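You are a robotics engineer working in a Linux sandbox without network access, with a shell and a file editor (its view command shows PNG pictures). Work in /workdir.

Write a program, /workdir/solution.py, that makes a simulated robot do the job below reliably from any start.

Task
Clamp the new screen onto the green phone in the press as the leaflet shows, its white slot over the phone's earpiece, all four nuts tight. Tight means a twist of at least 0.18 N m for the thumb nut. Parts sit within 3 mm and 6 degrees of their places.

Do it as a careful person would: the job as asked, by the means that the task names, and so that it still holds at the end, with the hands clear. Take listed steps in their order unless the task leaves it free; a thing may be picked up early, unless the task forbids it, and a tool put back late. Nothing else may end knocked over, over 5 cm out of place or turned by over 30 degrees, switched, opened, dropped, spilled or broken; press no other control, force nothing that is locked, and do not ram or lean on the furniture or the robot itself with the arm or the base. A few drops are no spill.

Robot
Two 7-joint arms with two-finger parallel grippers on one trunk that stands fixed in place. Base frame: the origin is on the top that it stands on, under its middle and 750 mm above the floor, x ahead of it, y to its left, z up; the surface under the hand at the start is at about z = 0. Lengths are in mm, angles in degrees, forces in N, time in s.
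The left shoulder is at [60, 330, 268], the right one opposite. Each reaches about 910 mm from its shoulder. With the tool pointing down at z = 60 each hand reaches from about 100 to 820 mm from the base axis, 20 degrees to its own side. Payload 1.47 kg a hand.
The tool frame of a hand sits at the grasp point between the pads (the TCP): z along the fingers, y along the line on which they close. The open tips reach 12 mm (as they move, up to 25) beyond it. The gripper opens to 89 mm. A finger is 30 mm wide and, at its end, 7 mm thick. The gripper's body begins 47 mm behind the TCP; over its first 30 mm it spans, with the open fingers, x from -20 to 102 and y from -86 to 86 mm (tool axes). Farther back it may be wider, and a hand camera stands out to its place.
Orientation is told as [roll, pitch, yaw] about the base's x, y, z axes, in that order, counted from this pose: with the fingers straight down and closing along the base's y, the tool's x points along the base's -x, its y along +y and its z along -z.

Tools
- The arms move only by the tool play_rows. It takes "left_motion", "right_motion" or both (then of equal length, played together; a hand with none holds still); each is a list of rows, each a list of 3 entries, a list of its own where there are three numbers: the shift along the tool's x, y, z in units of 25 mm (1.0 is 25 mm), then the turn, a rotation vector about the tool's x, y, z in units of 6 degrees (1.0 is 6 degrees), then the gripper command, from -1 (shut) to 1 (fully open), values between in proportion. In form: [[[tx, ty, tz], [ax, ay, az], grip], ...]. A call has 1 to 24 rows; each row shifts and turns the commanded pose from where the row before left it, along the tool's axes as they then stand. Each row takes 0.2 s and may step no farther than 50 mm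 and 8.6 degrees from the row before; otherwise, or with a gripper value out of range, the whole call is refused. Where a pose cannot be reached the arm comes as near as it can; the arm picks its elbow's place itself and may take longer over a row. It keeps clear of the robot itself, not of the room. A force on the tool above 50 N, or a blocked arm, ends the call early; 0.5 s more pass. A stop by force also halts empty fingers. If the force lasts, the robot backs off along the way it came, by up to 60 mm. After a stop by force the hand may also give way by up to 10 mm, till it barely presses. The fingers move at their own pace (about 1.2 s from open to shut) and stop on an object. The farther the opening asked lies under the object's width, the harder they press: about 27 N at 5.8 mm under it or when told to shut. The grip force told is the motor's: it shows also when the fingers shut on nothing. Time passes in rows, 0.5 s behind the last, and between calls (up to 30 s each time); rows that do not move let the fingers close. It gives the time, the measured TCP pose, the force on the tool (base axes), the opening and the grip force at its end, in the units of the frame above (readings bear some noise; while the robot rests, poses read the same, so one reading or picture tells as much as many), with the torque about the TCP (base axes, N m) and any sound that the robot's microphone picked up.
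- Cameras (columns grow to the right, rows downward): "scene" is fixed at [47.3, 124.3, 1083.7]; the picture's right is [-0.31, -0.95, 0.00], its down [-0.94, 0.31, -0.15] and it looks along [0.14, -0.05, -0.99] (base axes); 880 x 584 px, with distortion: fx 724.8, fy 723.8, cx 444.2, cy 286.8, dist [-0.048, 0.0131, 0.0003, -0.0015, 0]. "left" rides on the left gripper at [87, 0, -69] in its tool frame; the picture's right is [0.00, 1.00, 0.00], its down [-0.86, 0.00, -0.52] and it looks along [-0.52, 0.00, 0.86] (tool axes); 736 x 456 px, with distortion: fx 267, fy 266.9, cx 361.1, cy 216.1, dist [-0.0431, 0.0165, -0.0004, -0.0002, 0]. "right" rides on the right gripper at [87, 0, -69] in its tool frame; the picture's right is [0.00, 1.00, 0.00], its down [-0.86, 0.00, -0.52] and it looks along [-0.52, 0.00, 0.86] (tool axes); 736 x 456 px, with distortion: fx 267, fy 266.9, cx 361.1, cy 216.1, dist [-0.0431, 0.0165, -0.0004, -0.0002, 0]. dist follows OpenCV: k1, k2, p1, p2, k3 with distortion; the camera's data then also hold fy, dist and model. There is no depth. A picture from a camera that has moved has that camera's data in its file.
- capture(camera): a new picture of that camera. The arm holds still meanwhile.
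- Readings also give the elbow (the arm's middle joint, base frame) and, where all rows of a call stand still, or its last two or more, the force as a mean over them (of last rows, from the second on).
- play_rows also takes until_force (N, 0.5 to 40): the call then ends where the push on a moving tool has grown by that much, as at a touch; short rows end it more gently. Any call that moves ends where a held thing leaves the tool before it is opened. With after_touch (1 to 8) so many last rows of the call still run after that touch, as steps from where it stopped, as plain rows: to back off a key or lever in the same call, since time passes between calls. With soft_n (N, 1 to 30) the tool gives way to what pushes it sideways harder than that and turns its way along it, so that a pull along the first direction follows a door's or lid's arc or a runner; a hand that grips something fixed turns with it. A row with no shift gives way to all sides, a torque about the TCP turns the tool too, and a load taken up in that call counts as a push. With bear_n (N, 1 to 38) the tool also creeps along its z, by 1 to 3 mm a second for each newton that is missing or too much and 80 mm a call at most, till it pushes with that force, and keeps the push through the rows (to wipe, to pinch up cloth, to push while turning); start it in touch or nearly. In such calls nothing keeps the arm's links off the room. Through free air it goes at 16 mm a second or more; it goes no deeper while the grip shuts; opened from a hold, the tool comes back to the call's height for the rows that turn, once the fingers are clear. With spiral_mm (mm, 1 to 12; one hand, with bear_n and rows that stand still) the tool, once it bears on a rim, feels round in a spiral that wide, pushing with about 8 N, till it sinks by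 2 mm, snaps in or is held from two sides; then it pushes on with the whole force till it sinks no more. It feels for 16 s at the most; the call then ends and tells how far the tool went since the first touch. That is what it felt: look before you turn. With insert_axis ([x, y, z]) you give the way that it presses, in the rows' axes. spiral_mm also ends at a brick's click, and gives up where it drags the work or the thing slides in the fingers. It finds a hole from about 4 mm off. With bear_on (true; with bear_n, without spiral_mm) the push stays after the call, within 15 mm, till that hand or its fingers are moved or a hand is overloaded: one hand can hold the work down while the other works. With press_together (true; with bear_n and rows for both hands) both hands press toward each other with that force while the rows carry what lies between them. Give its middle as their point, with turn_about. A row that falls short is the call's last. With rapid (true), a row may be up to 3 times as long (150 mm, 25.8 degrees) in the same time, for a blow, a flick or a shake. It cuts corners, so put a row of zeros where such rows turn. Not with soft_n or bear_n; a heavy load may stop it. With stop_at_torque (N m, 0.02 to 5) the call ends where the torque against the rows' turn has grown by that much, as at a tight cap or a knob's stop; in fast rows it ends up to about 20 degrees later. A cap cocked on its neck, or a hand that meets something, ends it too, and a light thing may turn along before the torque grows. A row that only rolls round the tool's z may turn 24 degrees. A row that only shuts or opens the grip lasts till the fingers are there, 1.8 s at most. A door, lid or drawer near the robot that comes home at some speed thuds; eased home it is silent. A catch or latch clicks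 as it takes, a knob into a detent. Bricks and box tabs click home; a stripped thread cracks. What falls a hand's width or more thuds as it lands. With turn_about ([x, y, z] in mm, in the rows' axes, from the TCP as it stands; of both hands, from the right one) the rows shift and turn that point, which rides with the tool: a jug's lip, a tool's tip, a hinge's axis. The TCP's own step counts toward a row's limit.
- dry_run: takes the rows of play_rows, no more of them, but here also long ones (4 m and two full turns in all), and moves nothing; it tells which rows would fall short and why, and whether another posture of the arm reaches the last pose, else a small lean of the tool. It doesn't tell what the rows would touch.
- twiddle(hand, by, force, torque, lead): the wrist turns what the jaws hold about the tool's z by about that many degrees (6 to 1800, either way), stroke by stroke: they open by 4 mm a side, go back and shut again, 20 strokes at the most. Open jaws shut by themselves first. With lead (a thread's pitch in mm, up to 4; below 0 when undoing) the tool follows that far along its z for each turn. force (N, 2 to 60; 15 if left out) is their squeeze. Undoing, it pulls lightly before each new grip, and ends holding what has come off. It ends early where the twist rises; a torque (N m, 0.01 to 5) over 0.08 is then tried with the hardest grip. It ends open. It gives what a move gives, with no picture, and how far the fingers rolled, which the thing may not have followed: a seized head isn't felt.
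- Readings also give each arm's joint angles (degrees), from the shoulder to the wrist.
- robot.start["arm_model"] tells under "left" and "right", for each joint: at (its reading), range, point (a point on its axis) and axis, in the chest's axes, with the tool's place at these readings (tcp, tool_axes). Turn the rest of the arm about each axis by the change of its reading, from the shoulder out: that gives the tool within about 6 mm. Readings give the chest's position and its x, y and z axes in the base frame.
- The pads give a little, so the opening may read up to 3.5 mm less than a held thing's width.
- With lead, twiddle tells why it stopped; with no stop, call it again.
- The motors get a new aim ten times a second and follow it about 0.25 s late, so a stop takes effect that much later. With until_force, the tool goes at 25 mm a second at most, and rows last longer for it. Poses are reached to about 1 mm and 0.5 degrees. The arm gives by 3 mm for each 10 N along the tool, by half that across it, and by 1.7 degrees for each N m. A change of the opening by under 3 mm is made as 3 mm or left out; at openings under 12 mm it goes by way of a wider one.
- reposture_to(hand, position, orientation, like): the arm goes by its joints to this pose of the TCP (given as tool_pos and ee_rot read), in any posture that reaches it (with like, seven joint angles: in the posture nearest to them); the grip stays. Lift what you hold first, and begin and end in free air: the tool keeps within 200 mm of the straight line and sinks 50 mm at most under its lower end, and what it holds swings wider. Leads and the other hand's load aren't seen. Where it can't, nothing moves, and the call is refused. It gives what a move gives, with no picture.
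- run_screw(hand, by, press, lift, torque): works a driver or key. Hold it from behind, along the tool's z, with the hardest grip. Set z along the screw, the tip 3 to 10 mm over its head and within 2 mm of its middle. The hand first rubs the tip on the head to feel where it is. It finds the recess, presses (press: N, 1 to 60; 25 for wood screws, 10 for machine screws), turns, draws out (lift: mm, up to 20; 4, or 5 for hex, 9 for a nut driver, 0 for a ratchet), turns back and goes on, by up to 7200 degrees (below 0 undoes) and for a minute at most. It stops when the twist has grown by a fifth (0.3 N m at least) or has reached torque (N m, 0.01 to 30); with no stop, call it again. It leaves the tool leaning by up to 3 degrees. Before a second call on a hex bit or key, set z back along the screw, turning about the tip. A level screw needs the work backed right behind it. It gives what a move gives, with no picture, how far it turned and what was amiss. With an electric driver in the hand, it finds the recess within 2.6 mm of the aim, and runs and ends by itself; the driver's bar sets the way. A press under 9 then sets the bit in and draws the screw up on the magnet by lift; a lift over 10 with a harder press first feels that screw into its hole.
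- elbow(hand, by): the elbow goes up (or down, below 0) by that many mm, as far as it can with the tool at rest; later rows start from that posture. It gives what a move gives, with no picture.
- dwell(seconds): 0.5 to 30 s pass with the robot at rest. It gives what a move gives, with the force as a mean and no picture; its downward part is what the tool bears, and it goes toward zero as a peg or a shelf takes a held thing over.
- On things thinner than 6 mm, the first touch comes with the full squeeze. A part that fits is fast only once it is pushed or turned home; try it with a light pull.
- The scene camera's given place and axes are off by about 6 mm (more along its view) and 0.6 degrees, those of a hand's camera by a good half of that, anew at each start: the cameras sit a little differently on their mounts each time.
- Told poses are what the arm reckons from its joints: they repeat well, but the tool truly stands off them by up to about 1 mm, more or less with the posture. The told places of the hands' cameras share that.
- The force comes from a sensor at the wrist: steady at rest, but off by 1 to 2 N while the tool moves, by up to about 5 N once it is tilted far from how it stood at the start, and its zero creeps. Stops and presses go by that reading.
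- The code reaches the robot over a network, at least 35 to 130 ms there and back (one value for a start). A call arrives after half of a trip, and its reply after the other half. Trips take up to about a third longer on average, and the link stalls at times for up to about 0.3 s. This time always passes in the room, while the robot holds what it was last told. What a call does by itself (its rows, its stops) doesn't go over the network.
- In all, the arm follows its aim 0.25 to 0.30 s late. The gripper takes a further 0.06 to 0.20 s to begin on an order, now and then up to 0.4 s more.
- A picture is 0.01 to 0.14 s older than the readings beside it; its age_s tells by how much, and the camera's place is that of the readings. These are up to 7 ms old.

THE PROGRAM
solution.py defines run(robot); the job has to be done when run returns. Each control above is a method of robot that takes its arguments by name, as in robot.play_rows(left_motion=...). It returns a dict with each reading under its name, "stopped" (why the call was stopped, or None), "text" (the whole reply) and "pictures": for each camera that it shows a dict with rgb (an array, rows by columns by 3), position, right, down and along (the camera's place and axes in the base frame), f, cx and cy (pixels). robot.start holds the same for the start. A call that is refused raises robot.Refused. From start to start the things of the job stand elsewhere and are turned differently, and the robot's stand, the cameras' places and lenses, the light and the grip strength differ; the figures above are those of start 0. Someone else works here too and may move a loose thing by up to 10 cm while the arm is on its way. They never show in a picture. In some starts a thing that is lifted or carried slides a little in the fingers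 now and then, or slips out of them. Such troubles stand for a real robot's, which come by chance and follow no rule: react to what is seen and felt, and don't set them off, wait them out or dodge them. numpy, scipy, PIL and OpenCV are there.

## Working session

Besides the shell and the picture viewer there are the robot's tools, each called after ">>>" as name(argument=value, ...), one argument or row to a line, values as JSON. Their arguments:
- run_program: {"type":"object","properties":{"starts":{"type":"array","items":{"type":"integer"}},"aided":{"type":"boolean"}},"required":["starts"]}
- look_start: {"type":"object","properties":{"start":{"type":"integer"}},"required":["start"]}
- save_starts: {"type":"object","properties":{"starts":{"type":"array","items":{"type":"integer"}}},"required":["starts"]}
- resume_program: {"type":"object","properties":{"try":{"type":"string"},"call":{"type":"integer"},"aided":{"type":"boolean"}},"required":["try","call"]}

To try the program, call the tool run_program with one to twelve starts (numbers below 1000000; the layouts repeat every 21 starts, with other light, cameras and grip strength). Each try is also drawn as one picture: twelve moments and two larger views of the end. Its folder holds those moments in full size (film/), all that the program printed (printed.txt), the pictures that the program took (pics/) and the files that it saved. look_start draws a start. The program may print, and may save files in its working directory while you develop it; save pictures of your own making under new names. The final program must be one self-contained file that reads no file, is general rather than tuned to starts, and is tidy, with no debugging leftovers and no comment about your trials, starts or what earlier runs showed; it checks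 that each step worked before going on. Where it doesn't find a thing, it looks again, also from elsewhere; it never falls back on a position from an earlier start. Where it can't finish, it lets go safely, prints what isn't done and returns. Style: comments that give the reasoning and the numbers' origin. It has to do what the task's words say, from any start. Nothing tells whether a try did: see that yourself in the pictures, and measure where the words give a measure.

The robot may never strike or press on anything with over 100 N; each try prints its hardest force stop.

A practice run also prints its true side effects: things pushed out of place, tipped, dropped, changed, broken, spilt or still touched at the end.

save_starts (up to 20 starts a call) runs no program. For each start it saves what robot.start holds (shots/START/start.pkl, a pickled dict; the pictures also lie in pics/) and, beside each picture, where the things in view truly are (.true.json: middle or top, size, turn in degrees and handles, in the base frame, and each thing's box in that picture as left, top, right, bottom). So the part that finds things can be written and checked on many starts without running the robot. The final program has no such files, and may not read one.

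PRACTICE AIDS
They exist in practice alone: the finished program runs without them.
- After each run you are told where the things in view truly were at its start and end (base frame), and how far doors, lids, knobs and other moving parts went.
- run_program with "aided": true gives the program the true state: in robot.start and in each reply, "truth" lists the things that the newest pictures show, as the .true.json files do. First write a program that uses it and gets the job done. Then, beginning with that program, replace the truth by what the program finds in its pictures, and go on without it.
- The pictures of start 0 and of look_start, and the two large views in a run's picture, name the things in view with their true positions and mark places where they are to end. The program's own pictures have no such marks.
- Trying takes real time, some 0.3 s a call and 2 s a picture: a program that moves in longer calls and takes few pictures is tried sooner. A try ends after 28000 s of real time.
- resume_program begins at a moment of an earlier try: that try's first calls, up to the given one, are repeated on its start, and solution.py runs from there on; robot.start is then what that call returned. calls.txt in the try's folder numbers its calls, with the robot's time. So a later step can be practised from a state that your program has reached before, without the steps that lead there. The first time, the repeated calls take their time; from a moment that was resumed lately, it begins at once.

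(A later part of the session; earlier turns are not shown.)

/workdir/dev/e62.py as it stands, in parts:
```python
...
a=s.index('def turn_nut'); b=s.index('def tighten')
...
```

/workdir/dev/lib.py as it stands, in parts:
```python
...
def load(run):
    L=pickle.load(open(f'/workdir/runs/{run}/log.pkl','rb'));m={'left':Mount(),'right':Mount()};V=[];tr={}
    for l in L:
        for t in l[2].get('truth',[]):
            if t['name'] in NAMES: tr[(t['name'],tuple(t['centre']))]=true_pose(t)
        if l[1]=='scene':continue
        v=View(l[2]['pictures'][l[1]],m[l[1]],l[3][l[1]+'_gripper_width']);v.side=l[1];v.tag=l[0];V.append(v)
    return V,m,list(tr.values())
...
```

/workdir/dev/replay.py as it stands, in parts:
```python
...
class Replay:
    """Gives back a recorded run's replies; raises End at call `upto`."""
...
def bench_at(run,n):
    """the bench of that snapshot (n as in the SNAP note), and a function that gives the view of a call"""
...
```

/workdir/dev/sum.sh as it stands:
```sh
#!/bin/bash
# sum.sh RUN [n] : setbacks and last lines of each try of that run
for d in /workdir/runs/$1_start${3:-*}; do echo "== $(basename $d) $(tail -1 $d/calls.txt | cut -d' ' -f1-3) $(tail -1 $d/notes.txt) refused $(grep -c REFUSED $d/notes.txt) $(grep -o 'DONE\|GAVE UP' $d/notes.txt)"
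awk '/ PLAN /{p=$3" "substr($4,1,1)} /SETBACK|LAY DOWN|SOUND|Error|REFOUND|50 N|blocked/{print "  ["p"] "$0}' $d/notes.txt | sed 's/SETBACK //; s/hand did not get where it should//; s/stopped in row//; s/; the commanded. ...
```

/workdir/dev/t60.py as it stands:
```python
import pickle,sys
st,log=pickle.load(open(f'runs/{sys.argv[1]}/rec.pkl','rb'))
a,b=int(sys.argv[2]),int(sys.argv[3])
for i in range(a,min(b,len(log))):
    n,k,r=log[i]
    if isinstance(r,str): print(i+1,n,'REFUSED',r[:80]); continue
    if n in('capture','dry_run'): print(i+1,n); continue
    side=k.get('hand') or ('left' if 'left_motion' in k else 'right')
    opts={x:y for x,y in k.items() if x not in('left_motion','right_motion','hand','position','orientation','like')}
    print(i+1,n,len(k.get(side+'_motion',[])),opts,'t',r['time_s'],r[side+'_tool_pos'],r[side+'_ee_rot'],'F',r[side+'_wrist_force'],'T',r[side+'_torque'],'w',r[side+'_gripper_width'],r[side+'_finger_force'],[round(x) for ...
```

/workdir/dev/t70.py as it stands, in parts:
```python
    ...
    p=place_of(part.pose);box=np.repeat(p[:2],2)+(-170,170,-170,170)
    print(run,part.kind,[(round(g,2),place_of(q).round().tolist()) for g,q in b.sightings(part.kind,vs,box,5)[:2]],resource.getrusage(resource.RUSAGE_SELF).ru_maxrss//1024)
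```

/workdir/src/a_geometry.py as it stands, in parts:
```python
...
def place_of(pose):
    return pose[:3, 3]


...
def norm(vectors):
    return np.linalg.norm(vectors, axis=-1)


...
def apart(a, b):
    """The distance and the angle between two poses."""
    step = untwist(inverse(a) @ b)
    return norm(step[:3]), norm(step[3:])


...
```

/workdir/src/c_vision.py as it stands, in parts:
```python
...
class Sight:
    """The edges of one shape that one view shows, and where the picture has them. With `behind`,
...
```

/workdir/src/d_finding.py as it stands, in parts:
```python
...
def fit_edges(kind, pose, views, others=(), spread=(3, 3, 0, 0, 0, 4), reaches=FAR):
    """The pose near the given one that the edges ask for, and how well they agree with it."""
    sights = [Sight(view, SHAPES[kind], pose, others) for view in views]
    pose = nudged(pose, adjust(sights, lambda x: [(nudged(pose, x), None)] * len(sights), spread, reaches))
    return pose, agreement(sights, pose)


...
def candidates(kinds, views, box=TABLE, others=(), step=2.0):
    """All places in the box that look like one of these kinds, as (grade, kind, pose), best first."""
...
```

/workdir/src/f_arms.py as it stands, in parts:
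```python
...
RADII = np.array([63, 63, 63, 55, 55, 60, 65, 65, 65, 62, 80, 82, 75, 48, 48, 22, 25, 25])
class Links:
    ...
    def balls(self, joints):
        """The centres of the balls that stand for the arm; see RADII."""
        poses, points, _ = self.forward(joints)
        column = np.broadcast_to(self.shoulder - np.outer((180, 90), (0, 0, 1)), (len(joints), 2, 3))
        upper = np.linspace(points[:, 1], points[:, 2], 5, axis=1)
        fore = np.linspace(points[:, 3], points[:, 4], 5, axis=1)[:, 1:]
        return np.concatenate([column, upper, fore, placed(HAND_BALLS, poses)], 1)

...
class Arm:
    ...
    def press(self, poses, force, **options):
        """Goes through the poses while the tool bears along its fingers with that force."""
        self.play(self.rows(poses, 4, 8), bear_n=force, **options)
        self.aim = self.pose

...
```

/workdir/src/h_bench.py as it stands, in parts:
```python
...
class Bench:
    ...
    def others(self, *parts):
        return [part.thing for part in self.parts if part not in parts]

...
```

```bash
cd /workdir; export OMP_NUM_THREADS=1; python3 dev/t60.py 057_start334 108 124 | cut -c1-260; cat > dev/t71.py <<'EOF'
import pickle,sys,numpy as np
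np.set_printoptions(suppress=True,linewidth=200,precision=1)
st,log=pickle.load(open(f'/workdir/runs/057_start334/rec.pkl','rb'))
for i in range(113,123):
    n,k,r=log[i]
    print(i+1,n, r if isinstance(r,str) else r['text'][:900].split('time_s')[0])
    if n=='play_rows' and i in(116,117,118,119,120):
        for row in k['right_motion']: print('   ',np.array(row[0])*25,np.array(row[1])*6)
EOF
python3 dev/t71.py
```

```text
109 reposture_to 0 {} t 183.7 [243.4, 358.9, 110.4] [0.0, 15.1, -78.9] F [0.1, -0.1, 0.3] T [0.01, 0.02, 0.0] w 43.7 0.1 [70, 46, 5, 74, 5, 47, -31] 
110 play_rows 1 {} t 184.4 [244.4, 357.9, 102.7] [-0.1, 15.0, -79.0] F [0.1, 0.0, 0.6] T [-0.02, 0.02, 0.0] w 43.7 0.2 [70, 46, 5, 75, 5, 46, -31] 
111 capture
112 dry_run
113 play_rows 2 {} t 186.0 [242.4, 371.7, 53.4] [-0.1, 15.0, -78.1] F [0.0, 0.1, 0.3] T [-0.02, 0.0, 0.0] w 43.7 0.0 [67, 54, 10, 70, -1, 43, -29] 
114 capture
115 play_rows 7 {'until_force': 6} t 188.0 [241.6, 376.9, 29.3] [-0.1, 14.9, -78.7] F [0.1, -0.1, 0.2] T [0.0, 0.01, 0.0] w 43.7 0.1 [68, 57, 10, 68, -1, 42, -28] 
116 play_rows 1 {} t 189.9 [241.7, 377.0, 29.4] [-0.1, 14.9, -78.7] F [0.1, -0.1, 0.4] T [0.01, 0.02, 0.0] w 32.0 21.4 [68, 57, 10, 68, -1, 42, -28] 
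117 play_rows 24 {} t 191.7 [206.4, 310.0, 57.7] [-0.2, 14.9, -78.2] F [0.0, -0.1, -0.2] T [0.01, 0.01, 0.0] w 32.0 21.4 [58, 41, 21, 95, -12, 33, -21] 
118 play_rows 8 {} t 194.6 [278.1, 421.2, 57.9] [0.3, 14.8, -88.2] F [0.0, -0.1, 0.0] T [0.0, 0.0, 0.0] w 32.0 21.2 [70, 79, 15, 23, -11, 64, -18] 
119 play_rows 11 {} t 197.5 [434.9, 189.3, 59.8] [-1.1, 15.4, -119.1] F [-15.6, 16.2, 0.1] T [0.11, 0.01, 0.2] w 32.5 23.3 [45, 36, 10, 102, -5, 28, -5] 
120 play_rows 15 {'until_force': 12} t 199.3 [445.8, 174.9, 60.6] [-0.7, 14.1, -120.4] F [-0.3, -0.1, -0.1] T [0.01, -0.01, -0.01] w 32.5 22.0 [44, 35, 9, 102, -5, 30, -5] stopped in row 6 (right hand): the force on the tool changed
121 play_rows 12 {'until_force': 4} t 200.4 [445.6, 176.2, 59.4] [-0.7, 14.1, -120.3] F [-0.2, -0.1, 0.2] T [0.0, -0.01, -0.01] w 32.5 22.2 [44, 36, 9, 101, -5, 30, -5] stopped in row 3 (right hand): the force on the tool changed
122 play_rows 1 {} t 202.3 [444.5, 175.6, 58.2] [-0.7, 14.1, -120.3] F [-0.1, -0.1, 0.1] T [0.01, 0.0, -0.01] w 42.4 0.1 [44, 36, 9, 102, -5, 29, -5] 
123 play_rows 3 {} t 203.7 [436.5, 159.6, 131.9] [-0.7, 14.1, -120.3] F [-0.3, -0.1, 0.2] T [0.0, -0.03, -0.02] w 42.4 0.1 [42, 25, 11, 105, -3, 37, -6] 
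124 play_rows 1 {} t 205.8 [436.5, 159.7, 131.6] [-0.7, 14.1, -120.3] F [-0.2, 0.0, 0.3] T [-0.01, -0.02, -0.01] w 88.9 0.1 [42, 25, 10, 104, -3, 37, -6] 
114 capture taken
115 play_rows 
116 play_rows 
117 play_rows 
    [  7.8  -0.3 -27.2] [ 0.1  0.  -0.3]
    [-16.5 -14.   -4.4] [ 0. -0. -0.]
    [-16.  -13.3  -4.3] [ 0. -0. -0.]
    [-15.5 -12.6  -4.1] [ 0. -0. -0.]
    [-15.  -11.8  -4. ] [ 0. -0. -0.]
    [-14.5 -11.1  -3.9] [ 0. -0. -0.]
    [-14.  -10.3  -3.7] [ 0. -0. -0.]
    [-13.5  -9.6  -3.6] [ 0. -0. -0.]
    [-13.   -8.8  -3.5] [ 0. -0. -0.]
    [-12.5  -8.1  -3.4] [ 0. -0. -0.]
    [-12.   -7.3  -3.2] [ 0. -0. -0.]
    [-22.5 -12.5  -6. ] [ 0. -0. -0.]
    [-20.6  -9.5  -5.5] [ 0. -0. -0.]
    [-18.6  -6.5  -5. ] [ 0. -0. -0.]
    [-24.2  -4.2  -6.5] [ 0. -0. -0.]
    [-25.4   4.9  -6.8] [-1.4  0.   5.3]
    [-15.8  18.4  -4.2] [-1.5 -0.   5.6]
    [-3.9 21.6 -1. ] [-1.1  0.   4.2]
    [ 3.7 27.1  1. ] [-1.1  0.   4.2]
    [ 7.3 20.4  2. ] [-0.8 -0.   2.8]
    [11.3 22.   3. ] [-0.8 -0.   2.8]
    [ 7.3 11.3  2. ] [-0.4 -0.   1.4]
    [ 8.3 11.6  2.2] [-0.4  0.   1.4]
    [ 9.4 11.8  2.5] [-0.4 -0.   1.4]
118 play_rows 
    [10.5 11.9  2.8] [-0.4  0.   1.4]
    [11.6 12.   3.1] [-0.4  0.   1.4]
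    [12.7 12.   3.4] [-0.4 -0.   1.4]
    [13.8 12.   3.7] [-0.4  0.   1.4]
    [14.9 12.   4. ] [-0.4 -0.   1.4]
    [16.  11.8  4.3] [-0.4  0.   1.4]
    [17.1 11.7  4.6] [-0.4 -0.   1.4]
    [18.2 11.5  4.9] [-0.4 -0.   1.4]
119 play_rows 
    [-22.1  15.1  -5.7] [-0.7  0.   2.8]
    [-21.3  16.3  -5.6] [-0.7  0.   2.8]
    [-20.5  17.4  -5.3] [-0.7  0.   2.8]
    [-19.6  18.4  -5.1] [-0.7  0.   2.8]
    [-18.7  19.4  -4.9] [-0.7  0.   2.8]
    [-17.7  20.4  -4.7] [-0.7  0.   2.8]
    [-16.7  21.3  -4.4] [-0.7  0.   2.8]
    [-15.7  22.1  -4.1] [-0.7  0.   2.8]
    [-14.6  22.9  -3.8] [-0.7  0.   2.8]
    [-13.4  23.6  -3.6] [-0.7  0.   2.8]
    [-12.3  24.3  -3.3] [-0.7  0.   2.8]
120 play_rows 
    [ 0.8 -0.  -2.8] [-0.  0. -0.]
    [ 0.8 -0.  -2.8] [-0.  0. -0.]
    [ 0.8 -0.  -2.8] [-0.  0. -0.]
    [ 0.8 -0.  -2.8] [-0.  0. -0.]
    [ 0.8 -0.  -2.8] [-0.  0. -0.]
    [ 0.8 -0.  -2.8] [-0.  0. -0.]
    [ 0.8 -0.  -2.8] [-0.  0. -0.]
    [ 0.8 -0.  -2.8] [-0.  0. -0.]
    [ 0.8 -0.  -2.8] [-0.  0. -0.]
    [ 0.8 -0.  -2.8] [-0.  0. -0.]
    [ 0.8 -0.  -2.8] [-0.  0. -0.]
    [ 0.8 -0.  -2.8] [-0.  0. -0.]
    [ 0.8 -0.  -2.8] [-0.  0. -0.]
    [ 0.8 -0.  -2.8] [-0.  0. -0.]
    [ 0.8 -0.  -2.8] [-0.  0. -0.]
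121 play_rows 
    [-0.7  0.   2.9] [-0.  0.  0.]
    [-0.7  0.   2.9] [-0.  0.  0.]
    [-0.7  0.   2.9] [-0.  0.  0.]
    [-0.7  0.   2.9] [-0.  0.  0.]
    [-0.7  0.   2.9] [-0.  0.  0.]
    [-0.7  0.   2.9] [-0.  0.  0.]
    [-0.7  0.   2.9] [-0.  0.  0.]
    [-0.7  0.   2.9] [-0.  0.  0.]
    [-0.7  0.   2.9] [-0.  0.  0.]
    [-0.7  0.   2.9] [-0.  0.  0.]
    [-0.7  0.   2.9] [-0.  0.  0.]
    [-0.7  0.   2.9] [-0.  0.  0.]
122 play_rows 
123 play_rows 
```

```bash
cd /workdir; export OMP_NUM_THREADS=1; cat > dev/t71.py <<'EOF'
import pickle,sys,numpy as np
st,log=pickle.load(open(f'/workdir/runs/057_start334/rec.pkl','rb'))
for i in (111,116,117):
    n,k,r=log[i]
    print(i+1,n,{x:y for x,y in r.items() if x not in('text',) and not x.startswith('left')}); print(r['text'][:1500]);print()
EOF
python3 dev/t71.py; sed -n 110,122p runs/057_start334/calls.txt
```

```text
112 dry_run {'stopped': None, 'every row is in reach': '', 'pictures': {}}
every row is in reach

117 play_rows {'stopped': None, 'time_s': 191.7, 'right_tool_pos': [206.4, 310.0, 57.7], 'right_ee_rot': [-0.2, 14.9, -78.2], 'right_wrist_force': [0.0, -0.1, -0.2], 'right_torque': [0.01, 0.01, 0.0], 'right_gripper_width': 32.0, 'right_finger_force': 21.4, 'right_joint angles': [57.8, 41.4, 21.0, 94.6, -11.5, 33.3, -20.6], 'right_elbow': [167.0, -125.0, 455.1], 'right hand out of reach, approached as far as the arm can': 'row 5 (row 5: the arm would meet the other arm; short by 7.0 mm and 0.0 degrees)', "right joints allow a turn about the tool's z of": [0.0, -30.0], 'chest position': [-0.1, -0.2, 268.0], 'chest axes': [[1.0, 0.0, 0.0], [0.0, 1.0, 0.0], [0.0, 0.0, 1.0]], 'pictures': {}}
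time_s: 191.7
left_tool_pos: [320.7, 700.9, 339.5]
left_ee_rot: [0.1, 0.0, -124.9]
left_wrist_force: [-0.2, -0.1, -0.2]
left_torque: [0.01, -0.03, 0.0]
left_gripper_width: 42.1
left_finger_force: 0.1
left_joint angles: [-51.8, -5.0, -3.0, 104.2, -0.1, 80.8, 0.3]
left_elbow: [74.0, 351.9, 565.0]
right_tool_pos: [206.4, 310.0, 57.7]
right_ee_rot: [-0.2, 14.9, -78.2]
right_wrist_force: [0.0, -0.1, -0.2]
right_torque: [0.01, 0.01, 0.0]
right_gripper_width: 32.0
right_finger_force: 21.4
right_joint angles: [57.8, 41.4, 21.0, 94.6, -11.5, 33.3, -20.6]
right_elbow: [167.0, -125.0, 455.1]
right hand out of reach, approached as far as the arm can: row 5 (row 5: the arm would meet the other arm; short by 7.0 mm and 0.0 degrees)
right joints allow a turn about the tool's z of: [0.0, -30.0]
chest position: [-0.1, -0.2, 268.0]
chest axes: [[1.0, 0.0, 0.0], [0.0, 1.0, 0.0], [0.0, 0.0, 1.0]]

118 play_rows {'stopped': None, 'time_s': 194.6, 'right_tool_pos': [278.1, 421.2, 57.9], 'right_ee_rot': [0.3, 14.8, -88.2], 'right_wrist_force': [0.0, -0.1, 0.0], 'right_torque': [0.0, 0.0, 0.0], 'right_gripper_width': 32.0, 'right_finger_force': 21.2, 'right_joint angles': [69.6, 79.2, 15.0, 23.0, -10.8, 64.3, -17.6], 'right_elbow': [150.9, -47.1, 272.9], 'right hand out of reach, approached as far as the arm can': 'row 8 (row 8: the arm is stretched; short by 20.0 mm and 1.0 degrees)', "right joints allow a turn about the tool's z of": [200.0, -160.0], 'chest position': [-0.1, -0.2, 268.0], 'chest axes': [[1.0, 0.0, 0.0], [0.0, 1.0, 0.0], [0.0, 0.0, 1.0]], 'pictures': {}}
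time_s: 194.6
left_tool_pos: [320.6, 701.0, 339.5]
left_ee_rot: [0.1, 0.0, -124.9]
left_wrist_force: [-0.1, 0.1, -0.3]
left_torque: [-0.03, -0.01, 0.0]
left_gripper_width: 42.1
left_finger_force: 0.0
left_joint angles: [-51.8, -5.0, -3.0, 104.2, -0.1, 80.8, 0.3]
left_elbow: [73.8, 352.9, 564.9]
right_tool_pos: [278.1, 421.2, 57.9]
right_ee_rot: [0.3, 14.8, -88.2]
right_wrist_force: [0.0, -0.1, 0.0]
right_torque: [0.0, 0.0, 0.0]
right_gripper_width: 32.0
right_finger_force: 21.2
right_joint angles: [69.6, 79.2, 15.0, 23.0, -10.8, 64.3, -17.6]
right_elbow: [150.9, -47.1, 272.9]
right hand out of reach, approached as far as the arm can: row 8 (row 8: the arm is stretched; short by 20.0 mm and 1.0 degrees)
right joints allow a turn about the tool's z of: [200.0, -160.0]
chest position: [-0.1, -0.2, 268.0]
chest axes: [[1.0, 0.0, 0.0], [0.0, 1.0, 0.0], [0.0, 0.0, 1.0]]

110 184.5 s capture
111 185.0 s dry_run
112 186.0 s play_rows
113 186.0 s capture
114 188.0 s play_rows
115 189.9 s play_rows
116 191.7 s play_rows
117 194.6 s play_rows
118 197.5 s play_rows
119 199.3 s play_rows
120 200.4 s play_rows
121 202.3 s play_rows
122 203.7 s play_rows
```

```bash
cd /workdir; export OMP_NUM_THREADS=1; cat > dev/t72.py <<'EOF'
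import pickle,sys,glob,collections,re,numpy as np
keys=collections.Counter();tot=0
for d in sorted(glob.glob('/workdir/runs/05[0-9]_start*')):
    try: st,log=pickle.load(open(d+'/rec.pkl','rb'))
    except Exception: continue
    tot+=1
    for i,(n,k,r) in enumerate(log):
        if isinstance(r,str): continue
        for x in r:
            keys[(n if n in('dry_run','capture') else 'move',re.sub(r'left|right|[-\d.]+','',x)[:70])]+=1
            if 'out of reach' in x and n!='dry_run':
                side=x.split()[0];rows=k.get(side+'_motion',[])
                nx=log[i+1] if i+1<len(log) else None
                print(d[-12:],i+1,n,len(rows),[o for o in k if 'motion' not in o][:2],np.round(r[side+'_tool_pos']).astype(int),round(r[side+'_finger_force']),re.sub('the arm |would | degrees|short by ','',r[x])[:75],'->',nx and nx[0][:9],nx and len(nx[1].get(side+'_motion',[])))
print(tot)
for k,v in keys.items():
    if not k[1].startswith('_'): print(k,v)
EOF
python3 dev/t72.py | cut -c1-200 | tail -120
```

```text
052_start317 111 play_rows 15 [] [207 248 149] 0 row 13 (row 13: meet the other arm; 9.0 mm and 0.0) -> play_rows 10
052_start317 114 play_rows 15 [] [207 247 151] 0 row 13 (row 13: meet the other arm; 11.0 mm and 0.0) -> play_rows 10
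052_start317 117 play_rows 13 [] [209 238 205] 0 row 11 (row 11: meet the other arm; 17.0 mm and 0.0) -> play_rows 9
052_start320 311 play_rows 10 [] [199 220 127] 0 row 10 (row 10: meet the other arm; 24.0 mm and 0.0) -> play_rows 10
052_start320 314 play_rows 10 [] [200 221 126] 0 row 10 (row 10: meet the other arm; 22.0 mm and 0.0) -> play_rows 10
052_start320 317 play_rows 10 [] [217 196 206] 0 row 9 (row 9: meet the other arm; 19.0 mm and 0.0) -> play_rows 8
052_start320 321 play_rows 6 [] [201 218 127] 0 row 5 (row 5: meet the other arm; 12.0 mm and 5.0) -> play_rows 10
052_start320 324 play_rows 11 [] [202 219 130] 0 row 10 (row 10: meet the other arm; 4.0 mm and 0.0) -> play_rows 10
052_start320 327 play_rows 10 [] [216 195 206] 0 row 9 (row 9: meet the other arm; 20.0 mm and 1.0) -> play_rows 8
054_start320 305 play_rows 10 [] [199 221 126] 0 row 10 (row 10: meet the other arm; 22.0 mm and 0.0) -> play_rows 10
054_start320 308 play_rows 10 [] [200 219 126] 0 row 10 (row 10: meet the other arm; 23.0 mm and 0.0) -> play_rows 10
054_start320 311 play_rows 10 [] [217 194 208] 0 row 9 (row 9: meet the other arm; 21.0 mm and 0.0) -> play_rows 8
054_start320 315 play_rows 6 [] [201 218 129] 0 row 5 (row 5: meet the other arm; 13.0 mm and 5.0) -> play_rows 10
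054_start320 318 play_rows 10 [] [202 219 128] 0 row 10 (row 10: meet the other arm; 25.0 mm and 0.0) -> play_rows 10
054_start320 321 play_rows 10 [] [218 197 206] 0 row 9 (row 9: meet the other arm; 20.0 mm and 0.0) -> play_rows 8
054_start322 550 play_rows 10 [] [186 173 136] 0 row 10 (row 10: meet the other arm; 35.0 mm and 1.0) -> play_rows 9
054_start322 553 play_rows 10 [] [187 174 136] 0 row 10 (row 10: meet the other arm; 36.0 mm and 1.0) -> play_rows 9
054_start322 556 play_rows 10 [] [190 166 195] 0 row 9 (row 9: meet the other arm; 3.0 mm and 0.0) -> play_rows 8
055_start320 276 play_rows 10 [] [200 222 128] 0 row 10 (row 10: meet the other arm; 23.0 mm and 0.0) -> play_rows 10
055_start320 279 play_rows 10 [] [199 221 126] 0 row 10 (row 10: meet the other arm; 22.0 mm and 0.0) -> play_rows 10
055_start320 282 play_rows 10 [] [216 197 205] 0 row 9 (row 9: meet the other arm; 18.0 mm and 0.0) -> play_rows 8
055_start320 286 play_rows 6 [] [201 217 128] 0 row 5 (row 5: meet the other arm; 12.0 mm and 5.0) -> play_rows 10
055_start320 289 play_rows 11 [] [201 220 128] 0 row 11 (row 11: meet the other arm; 23.0 mm and 0.0) -> play_rows 10
055_start320 292 play_rows 10 [] [218 197 204] 0 row 9 (row 9: meet the other arm; 18.0 mm and 0.0) -> play_rows 8
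055_start320 676 play_rows 6 [] [110 111 305] 0 row 1 (row 1: meet the other arm; 7.0 mm and 0.0) -> play_rows 7
055_start320 679 play_rows 6 [] [110 111 304] 0 row 1 (row 1: meet the other arm; 5.0 mm and 0.0) -> play_rows 7
056_start159 98 play_rows 20 [] [ 282 -302  194] 0 row 17 (row 17: meet the other arm; 20.0 mm and 0.0) -> play_rows 10
056_start159 101 play_rows 20 [] [ 282 -301  192] 0 row 17 (row 17: meet the other arm; 20.0 mm and 0.0) -> play_rows 10
056_start159 104 play_rows 20 [] [ 281 -302  247] 0 row 17 (row 17: meet the other arm; 24.0 mm and 1.0) -> play_rows 10
056_start159 781 play_rows 1 [] [ 103 -155  132] 0 row 1 (row 1: meet the other arm; 39.0 mm and 0.0) -> reposture 0
056_start243 986 play_rows 2 [] [ 103 -155  126] 0 row 1 (row 1: meet the other arm; 22.0 mm and 0.0) -> reposture 0
056_start320 298 play_rows 10 [] [199 219 128] 0 row 10 (row 10: meet the other arm; 25.0 mm and 0.0) -> play_rows 10
056_start320 301 play_rows 10 [] [198 218 126] 0 row 10 (row 10: meet the other arm; 23.0 mm and 0.0) -> play_rows 10
056_start320 304 play_rows 10 [] [216 197 204] 0 row 9 (row 9: meet the other arm; 18.0 mm and 0.0) -> play_rows 8
056_start320 308 play_rows 6 [] [200 219 127] 0 row 5 (row 5: meet the other arm; 11.0 mm and 4.0) -> play_rows 10
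056_start320 311 play_rows 10 [] [202 220 126] 0 row 10 (row 10: meet the other arm; 22.0 mm and 0.0) -> play_rows 10
056_start320 314 play_rows 10 [] [218 198 204] 0 row 9 (row 9: meet the other arm; 17.0 mm and 0.0) -> play_rows 8
056_start328 349 play_rows 3 [] [268 325 146] 0 row 3 (row 3: meet the other arm; 5.0 mm and 0.0) -> capture 0
056_start329 130 play_rows 10 [] [161 204 142] 0 row 10 (row 10: meet the other arm; 45.0 mm and 1.0) -> play_rows 9
056_start329 133 play_rows 11 [] [160 204 140] 0 row 10 (row 10: meet the other arm; 23.0 mm and 0.0) -> play_rows 9
056_start329 136 play_rows 10 [] [165 196 197] 0 row 9 (row 9: meet the other arm; 8.0 mm and 0.0) -> play_rows 9
056_start331 116 play_rows 11 [] [182 222 131] 0 row 10 (row 10: meet the other arm; 9.0 mm and 0.0) -> play_rows 10
056_start331 119 play_rows 11 [] [184 222 131] 0 row 10 (row 10: meet the other arm; 9.0 mm and 0.0) -> play_rows 10
056_start331 122 play_rows 10 [] [190 214 192] 0 row 10 (row 10: meet the other arm; 40.0 mm and 1.0) -> play_rows 9
056_start331 126 play_rows 14 [] [201 229 148] 0 row 12 (row 12: meet the other arm; 5.0 mm and 0.0) -> play_rows 10
056_start331 129 play_rows 13 [] [200 227 148] 0 row 11 (row 11: meet the other arm; 9.0 mm and 0.0) -> play_rows 10
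056_start331 132 play_rows 10 [] [202 219 204] 0 row 9 (row 9: meet the other arm; 13.0 mm and 0.0) -> play_rows 9
057_start332 104 play_rows 20 [] [207 245 112] 0 row 19 (row 19: meet the other arm; 1.0 mm and 6.0) -> play_rows 10
057_start332 105 play_rows 10 [] [207 244 113] 0 row 2 (row 2: meet the other arm; 43.0 mm and 0.0) -> reposture 0
057_start332 108 play_rows 10 [] [207 244 113] 0 row 2 (row 2: meet the other arm; 44.0 mm and 0.0) -> play_rows 2
057_start332 109 play_rows 2 [] [207 244 113] 0 row 1 (row 1: meet the other arm; 29.0 mm and 0.0) -> reposture 0
057_start332 111 play_rows 10 [] [207 244 113] 0 row 1 (row 1: meet the other arm; 6.0 mm and 1.0) -> play_rows 10
057_start332 112 play_rows 10 [] [207 244 113] 0 row 2 (row 2: meet the other arm; 44.0 mm and 0.0) -> reposture 0
057_start333 386 play_rows 3 [] [252 339 134] 0 row 3 (row 3: meet the other arm; 18.0 mm and 0.0) -> capture 0
057_start334 51 play_rows 10 [] [236 211 126] 0 row 1 (row 1: meet the other arm; 3.0 mm and 6.0) -> play_rows 9
057_start334 52 play_rows 9 [] [236 211 126] 0 row 2 (row 2: meet the other arm; 44.0 mm and 0.0) -> reposture 0
057_start334 117 play_rows 24 [] [206 310  58] 21 row 5 (row 5: meet the other arm; 7.0 mm and 0.0) -> play_rows 8
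057_start334 118 play_rows 8 [] [278 421  58] 21 row 8 (row 8: is stretched; 20.0 mm and 1.0) -> play_rows 11
057_start335 86 play_rows 10 [] [205 268 114] 0 row 10 (row 10: meet the other arm; 21.0 mm and 3.0) -> play_rows 11
057_start335 89 play_rows 15 [] [208 244 149] 0 row 13 (row 13: meet the other arm; 6.0 mm and 0.0) -> play_rows 10
057_start335 92 play_rows 10 [] [212 236 206] 0 row 9 (row 9: meet the other arm; 13.0 mm and 0.0) -> play_rows 9
057_start335 96 play_rows 15 [] [209 246 148] 0 row 14 (row 14: meet the other arm; 24.0 mm and 1.0) -> play_rows 10
057_start335 99 play_rows 15 [] [208 247 146] 0 row 14 (row 14: meet the other arm; 23.0 mm and 1.0) -> play_rows 10
057_start335 102 play_rows 10 [] [211 238 202] 0 row 9 (row 9: meet the other arm; 7.0 mm and 0.0) -> play_rows 9
057_start340 130 play_rows 14 [] [202 249 122] 0 row 14 (row 14: meet the other arm; 15.0 mm and 0.0) -> play_rows 10
057_start340 133 play_rows 13 [] [202 247 123] 0 row 13 (row 13: meet the other arm; 18.0 mm and 0.0) -> play_rows 10
057_start340 136 play_rows 10 [] [210 236 188] 0 row 10 (row 10: meet the other arm; 31.0 mm and 1.0) -> play_rows 9
057_start341 300 play_rows 10 [] [200 226 126] 0 row 10 (row 10: meet the other arm; 21.0 mm and 0.0) -> play_rows 10
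057_start341 303 play_rows 10 [] [201 223 129] 0 row 10 (row 10: meet the other arm; 26.0 mm and 0.0) -> play_rows 10
057_start341 306 play_rows 10 [] [218 197 206] 0 row 9 (row 9: meet the other arm; 20.0 mm and 0.0) -> play_rows 8
057_start341 310 play_rows 6 [] [201 222 127] 0 row 5 (row 5: meet the other arm; 11.0 mm and 4.0) -> play_rows 10
057_start341 313 play_rows 10 [] [201 218 132] 0 row 10 (row 10: meet the other arm; 31.0 mm and 1.0) -> play_rows 10
057_start341 316 play_rows 10 [] [217 194 209] 0 row 9 (row 9: meet the other arm; 23.0 mm and 0.0) -> play_rows 8
33
('move', 'stopped') 20465
('move', 'text') 20465
('move', 'time_s') 20465
('move', " joints allow a turn about the tool's z of") 17240
('move', 'chest position') 20465
('move', 'chest axes') 20465
('move', 'truth') 1183
('move', 'pictures') 20465
('capture', 'stopped') 4832
('capture', 'text') 4832
('capture', 'taken') 4832
('capture', 'truth') 409
('capture', 'pictures') 4832
('dry_run', 'stopped') 703
('dry_run', 'text') 703
('dry_run', 'every row is in reach') 703
('dry_run', 'truth') 63
('dry_run', 'pictures') 703
('move', 'stopped in row  ( hand)') 1266
('move', 'the  tool went since the first touch') 169
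('move', 'fingers rolled') 194
('move', 'strokes') 194
('move', ' hand out of reach, approached as far as the arm can') 73
('move', 'stops so far') 359
('move', 'head pan, tilt') 743
```

```bash
cd /workdir/dev; export OMP_NUM_THREADS=1; cat > t73.py <<'EOF'
from replay import *
import re
rows=[]
for d in sorted(glob.glob('/workdir/runs/05[267]_start*')):
    try: R=Replay(os.path.basename(d))
    except Exception: continue
    if 'arm_model' not in R.start: continue
    b=Bench(R)
    for i,(n,k,r) in enumerate(R.log):
        if isinstance(r,str): continue
        for x in r:
            if 'out of reach' in x and n!='dry_run' and 'other arm' in r[x]:
                side=x.split()[0];a=b.arms[side=='left'];o=b.arms[side!='left']
                j=np.array([r[side+'_joint angles']]);jo=np.array([r[o.side+'_joint angles']])
                B=a.links.balls(j)[0];S=a.strangers
                G=norm(B[4:,None]-S[:,:3])-RADII[4:,None]-S[:,3]
                u,v=np.unravel_index(G.argmin(),G.shape)
                print(d[-12:],i+1,side[0],np.round(r[side+'_tool_pos']).astype(int),'gap %.0f own ball %d other ball %d'%(G.min(),u+4,v-12),'other off rest',np.round(jo[0]-o.rest_posture[0]).astype(int)[:4],round(r[side+'_gripper_width']))
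EOF
python3 t73.py; sed -n '/^9[0-9] /,/^12[0-9] /p' ../runs/057_start332/notes.txt | cut -c1-150 | head -30
```

```text
052_start317 111 r [207 248 149] gap 44 own ball 12 other ball 3 other off rest [ 4  0 -3  0] 46
052_start317 114 r [207 247 151] gap 46 own ball 12 other ball 3 other off rest [ 4  0 -3  0] 46
052_start317 117 r [209 238 205] gap 51 own ball 12 other ball 3 other off rest [ 4  0 -3  0] 46
052_start320 311 r [199 220 127] gap 23 own ball 11 other ball 3 other off rest [ 2  0 -1  0] 36
052_start320 314 r [200 221 126] gap 23 own ball 11 other ball 3 other off rest [ 2  0 -1  0] 36
052_start320 317 r [217 196 206] gap 40 own ball 14 other ball 3 other off rest [ 2  0 -2  0] 36
052_start320 321 r [201 218 127] gap 24 own ball 11 other ball 3 other off rest [ 2  0 -2  0] 36
052_start320 324 r [202 219 130] gap 27 own ball 11 other ball 3 other off rest [ 2  0 -2  0] 36
052_start320 327 r [216 195 206] gap 40 own ball 13 other ball 3 other off rest [ 2  0 -2  0] 36
056_start159 98 l [ 282 -302  194] gap 59 own ball 11 other ball 7 other off rest [ 1  0 -1  0] 45
056_start159 101 l [ 282 -301  192] gap 59 own ball 11 other ball 7 other off rest [ 1  0 -1  0] 45
056_start159 104 l [ 281 -302  247] gap 32 own ball 11 other ball 7 other off rest [ 1  0 -1  0] 45
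056_start159 781 l [ 103 -155  132] gap 4 own ball 11 other ball 4 other off rest [ 1  0 -1  0] 40
056_start243 986 l [ 103 -155  126] gap 5 own ball 11 other ball 3 other off rest [ 1  0 -1  0] 40
056_start320 298 r [199 219 128] gap 23 own ball 11 other ball 3 other off rest [ 1  0 -1  0] 36
056_start320 301 r [198 218 126] gap 24 own ball 11 other ball 3 other off rest [ 1  0 -1  0] 36
056_start320 304 r [216 197 204] gap 40 own ball 14 other ball 3 other off rest [ 1  0 -1  0] 36
056_start320 308 r [200 219 127] gap 25 own ball 11 other ball 3 other off rest [ 1  0 -1  0] 36
056_start320 311 r [202 220 126] gap 26 own ball 11 other ball 3 other off rest [ 1  0 -1  0] 36
056_start320 314 r [218 198 204] gap 40 own ball 13 other ball 3 other off rest [ 1  0 -1  0] 36
056_start328 349 r [268 325 146] gap 40 own ball 10 other ball 4 other off rest [ 3  0 -3  0] 30
056_start329 130 r [161 204 142] gap 40 own ball 12 other ball 3 other off rest [ 2  0 -2  0] 47
056_start329 133 r [160 204 140] gap 39 own ball 12 other ball 3 other off rest [ 2  0 -2  0] 47
056_start329 136 r [165 196 197] gap 44 own ball 12 other ball 3 other off rest [ 2  0 -2  0] 47
056_start331 116 r [182 222 131] gap 45 own ball 12 other ball 3 other off rest [ 4  0 -3  0] 47
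056_start331 119 r [184 222 131] gap 44 own ball 12 other ball 3 other off rest [ 4  0 -3  0] 47
056_start331 122 r [190 214 192] gap 48 own ball 12 other ball 3 other off rest [ 4  0 -3  0] 47
056_start331 126 r [201 229 148] gap 49 own ball 12 other ball 3 other off rest [ 4  0 -3  0] 44
056_start331 129 r [200 227 148] gap 47 own ball 12 other ball 3 other off rest [ 4  0 -3  0] 44
056_start331 132 r [202 219 204] gap 52 own ball 12 other ball 3 other off rest [ 4  0 -3  0] 44
057_start332 104 r [207 245 112] gap 53 own ball 15 other ball 1 other off rest [ 1  0 -1  0] 45
057_start332 105 r [207 244 113] gap 55 own ball 15 other ball 1 other off rest [ 1  0 -1  0] 45
057_start332 108 r [207 244 113] gap 55 own ball 15 other ball 1 other off rest [ 1  0 -1  0] 45
057_start332 109 r [207 244 113] gap 55 own ball 15 other ball 1 other off rest [ 1  0 -1  0] 45
057_start332 111 r [207 244 113] gap 55 own ball 15 other ball 1 other off rest [ 1  0 -1  0] 45
057_start332 112 r [207 244 113] gap 55 own ball 15 other ball 1 other off rest [ 1  0 -1  0] 45
057_start333 386 r [252 339 134] gap 27 own ball 11 other ball 3 other off rest [ 1  0 -1  0] 30
057_start334 51 r [236 211 126] gap 43 own ball 15 other ball 1 other off rest [0 0 0 0] 88
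057_start334 52 r [236 211 126] gap 43 own ball 15 other ball 1 other off rest [0 0 0 0] 88
057_start334 117 r [206 310  58] gap 16 own ball 11 other ball 3 other off rest [ 3  0 -3  0] 32
057_start335 86 r [205 268 114] gap 43 own ball 11 other ball 3 other off rest [ 3  0 -3  0] 45
057_start335 89 r [208 244 149] gap 45 own ball 12 other ball 3 other off rest [ 3  0 -3  0] 45
057_start335 92 r [212 236 206] gap 50 own ball 12 other ball 3 other off rest [ 3  0 -3  0] 45
057_start335 96 r [209 246 148] gap 46 own ball 12 other ball 3 other off rest [ 3  0 -3  0] 45
057_start335 99 r [208 247 146] gap 46 own ball 12 other ball 3 other off rest [ 3  0 -3  0] 45
057_start335 102 r [211 238 202] gap 50 own ball 12 other ball 3 other off rest [ 3  0 -3  0] 45
057_start340 130 r [202 249 122] gap 43 own ball 12 other ball 3 other off rest [ 2  0 -2  0] 45
057_start340 133 r [202 247 123] gap 44 own ball 12 other ball 3 other off rest [ 2  0 -2  0] 45
057_start340 136 r [210 236 188] gap 48 own ball 12 other ball 3 other off rest [ 2  0 -2  0] 45
057_start341 300 r [200 226 126] gap 22 own ball 11 other ball 3 other off rest [1 0 0 0] 36
057_start341 303 r [201 223 129] gap 24 own ball 11 other ball 3 other off rest [1 0 0 0] 36
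057_start341 306 r [218 197 206] gap 40 own ball 14 other ball 3 other off rest [1 0 0 0] 36
057_start341 310 r [201 222 127] gap 24 own ball 11 other ball 3 other off rest [ 1  0 -1  0] 36
057_start341 313 r [201 218 132] gap 26 own ball 11 other ball 3 other off rest [ 1  0 -1  0] 36
057_start341 316 r [217 194 209] gap 41 own ball 13 other ball 3 other off rest [ 1  0 -1  0] 36
91 held [-0.18 -0.16 0.34 -0.30 0.32 -0.29] 0.85
91 press [-0.54 0.14 -0.14] -0.25 0.84
93 held [-0.16 -0.16 0.33 -0.25 0.31 -0.31] 0.88
93 press [0.30 0.25 -0.16] 0.06 0.75
95 down [0.13 -0.41 11.3] [0.50 0.10 0.50] True
96 STOP play_rows 2 (right hand): it sank and bears again, or is held from two sides; the commanded pose is now the measured one
96 spiral [-0.41 0.02 0.41] stopped in row 2 (right hand): it sank and bears again, or is held from two sides; the commanded pose is now t
97 down [-0.50 -0.24 0.32] [-1.4 -2.2 4.6] False
100 press [-0.19 -0.55 0.21] -0.04 0.79
100 placed [-0.15 -0.19 -0.18 0.23 -0.50 0.41] 0.97
100 SNAP 100
100 PLAN stop right [166 268 0.00] None 3.7 30 30 [60 38 15.1 104 36 32 -99]
103 REFUSED reposture_to it found no way there; nothing moved
106 REFUSED reposture_to it found no way there; nothing moved
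110 REFUSED reposture_to it found no way there; nothing moved
112 SETBACK there is no free way for the right hand
112 SNAP 109
112 PLAN stop left [166 268 0.00] None 5.4 30 30 [97 -38 -76 168 -43 68 -153]
119 follow [0.18 -0.51 0.32] 0.98 0.66
122 follow [0.32 -0.06 -0.03] 0.80 0
```

```bash
cd /workdir/dev; export OMP_NUM_THREADS=1; cat > t74.py <<'EOF'
from replay import *
import re
for d in sorted(glob.glob('/workdir/runs/05[67]_start*')):
    run=os.path.basename(d)
    if not os.path.exists(d+'/notes.txt'): continue
    L=open(d+'/notes.txt').read().split('\n');snap=None;out=[]
    for l in L:
        w=l.split()
        if len(w)>2 and w[1]=='SNAP': snap=int(w[2]);at=int(w[0])
        if len(w)>2 and w[1]=='sightings' and not(run.endswith('334') and at>250):
            b,view,R=bench_at(run,snap);m=int(w[0])
            vs=[view(i) for i in range(at+1,m+1) if R.log[i-1][0]=='capture'][-3:]
            o=b.others(b.press);sh=max(Sight(v,*b.press.thing,o).share for v in vs)
            pose,ag=fit_edges('press',b.press.pose,vs,o,(1,1,0,0,0,1))
            s='%d:%.2f/%.2f'%(m,sh,ag)
            if sh>0.3:
                box=np.repeat(place_of(b.press.pose)[:2],2)+(-250,250,-250,250)
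                c=candidates(('press',),vs,box)[:1]
                s+=' n%d '%sum(p.seat is not None for p in b.parts)+('g%.2f d%.0f'%(c[0][0],apart(c[0][2],b.press.pose)[0]) if c else 'none')
            out.append(s)
    print(run[-8:],' | '.join(out),flush=True)
EOF
timeout 560 python3 t74.py
```

```text
start159 
start243 
start320 186:0.49/0.52 n5 none
start323 141:0.80/0.64 n3 g0.32 d1 | 235:0.60/0.71 n6 none | 252:0.68/0.67 n6 none | 267:0.67/0.68 n6 none | 352:0.67/0.75 n8 none | 413:0.56/0.67 n9 none | 697:0.30/0.59 n16 none
start325 94:0.62/0.81 n1 g0.15 d13 | 290:0.73/0.71 n7 none | 370:0.52/0.67 n11 none | 618:0.24/0.77
start326 128:0.63/0.68 n3 g0.31 d1
start328 
start329 241:0.60/0.77 n6 none
start330 110:0.87/0.81 n2 g0.47 d1
start331 
start332 145:0.77/0.73 n2 g0.42 d1
start333 
start334 58:0.95/0.76 n0 g0.55 d0 | 130:0.73/0.02 n2 g0.20 d66 | 149:0.86/0.03 n2 g0.44 d69 | 162:0.86/0.03 n2 g0.45 d68 | 183:0.85/0.05 n2 g0.30 d68 | 198:0.80/0.04 n2 g0.28 d68 | 247:0.86/0.68 n2 g0.40 d0
start335 174:0.78/0.76 n3 g0.16 d5 | 341:0.30/0.80 n9 none
start336 
start337 55:0.76/0.71 n0 g0.12 d7 | 100:0.77/0.77 n1 g0.14 d7
start338 191:0.48/0.75 n4 g0.17 d6
start339 79:0.89/0.74 n1 g0.45 d0
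start340 
start341 106:0.88/0.65 n2 g0.36 d1 | 112:0.84/0.70 n2 g0.37 d1
```

```bash
cd /workdir; dev/sum.sh 057 12 | grep -v "^$" | awk '/== 057_start334/{skip=1} /== 057_start335/{skip=0} !skip'; grep -h "STOP CHECK" runs/057*/notes.txt | awk '{print $7,$NF}' | tr '\n' ';'; grep -h "PUSH DOWN" runs/057*/notes.txt
```

```text
== 057_start332 973 1541.3 s cpu 64 refused 3 DONE
  [stop r] 112 there is no free way for the right hand
  [stop l] 138 the stop is not where it was
  [stop l] 145 REFOUND stop [443 387 0.00] 0.00 None 0.84 []
  [nut r] 750 NUT 0 [-0.66 -0.28] 54 0.89
== 057_start333 989 1622.0 s cpu 69 refused 0 DONE
== 057_start335 958 1498.2 s cpu 64 refused 6 DONE
  [stop r] 93 there is no free way for the right hand
  [stop r] 103 there is no free way for the right hand
  [stop l] 166 the stop is not where it was
  [stop l] 174 REFOUND stop [405 95 0.00] 0.00 None 0.73 []
  [bar l] 334 the bar is not where it was
  [bar l] 341 REFOUND bar [345 -5.8 0.00] 0.00 None 0.94 []
== 057_start336 1022 1643.4 s cpu 60 refused 0 DONE
== 057_start337 1023 1649.3 s cpu 104 refused 0 DONE
  [stop r] 48 the stop is not where it was
  [stop r] 55 REFOUND stop [232 211 0.00] 0.00 None 0.87 []
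  [stop l] 93 the left  ( 5 : the held thing left the tool; the com
  [stop l] 100 REFOUND stop [440 57 0.00] 0.00 None 0.87 []
== 057_start338 919 1463.8 s cpu 60 refused 1 DONE
  [pad l] 184 the left  ( 13 : the held thing left the tool; the co
  [pad l] 191 REFOUND pad [353 83 12.3] 11.6 None 0.85 []
== 057_start339 950 1517.7 s cpu 63 refused 0 DONE
  [stop l] 72 the stop is not where it was
  [stop l] 79 REFOUND stop [475 350 0.00] 0.00 None 0.79 []
== 057_start340 1009 1629.1 s cpu 64 refused 3 DONE
  [stop r] 137 there is no free way for the right hand
  [nut l] 850 NUT 0 [0.17 0.38] 54 0.78
  [nut l] 950 NUT 3 [-0.67 0.35] 54 0.93
== 057_start341 979 1579.0 s cpu 70 refused 6 DONE
  [stop l] 99 the left  ( 12 : the held thing left the tool; the co
  [stop l] 112 REFOUND stop [332 359 14.0] 0.00 None 0.80 []
  [bar r] 307 there is no free way for the right hand
  [bar r] 317 there is no free way for the right hand
-0.52 0.77;-0.26 0.78;-0.53 0.86;-0.57 0.87;0.19 0.86;0.01 0.85;-0.05 0.81;-0.22 0.79;0.85 0.87;0.29 0.86;0.54 0.82;0.37 0.82;-0.16 0.79;0.02 0.82;-0.11 0.84;-0.18 0.84;0.10 0.89;0.28 0.81;-0.16 0.84;-0.32 0.81;0.23 0.87;-0.05 0.87;0.39 0.84;-0.04 0.80;-0.08 0.78;-0.39 0.73;-0.15 0.75;-0.23 0.82;0.18 0.85;0.22 0.87;0.19 0.84;0.04 0.85;0.19 0.76;0.06 0.78;0.23 0.84;0.25 0.80;
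```

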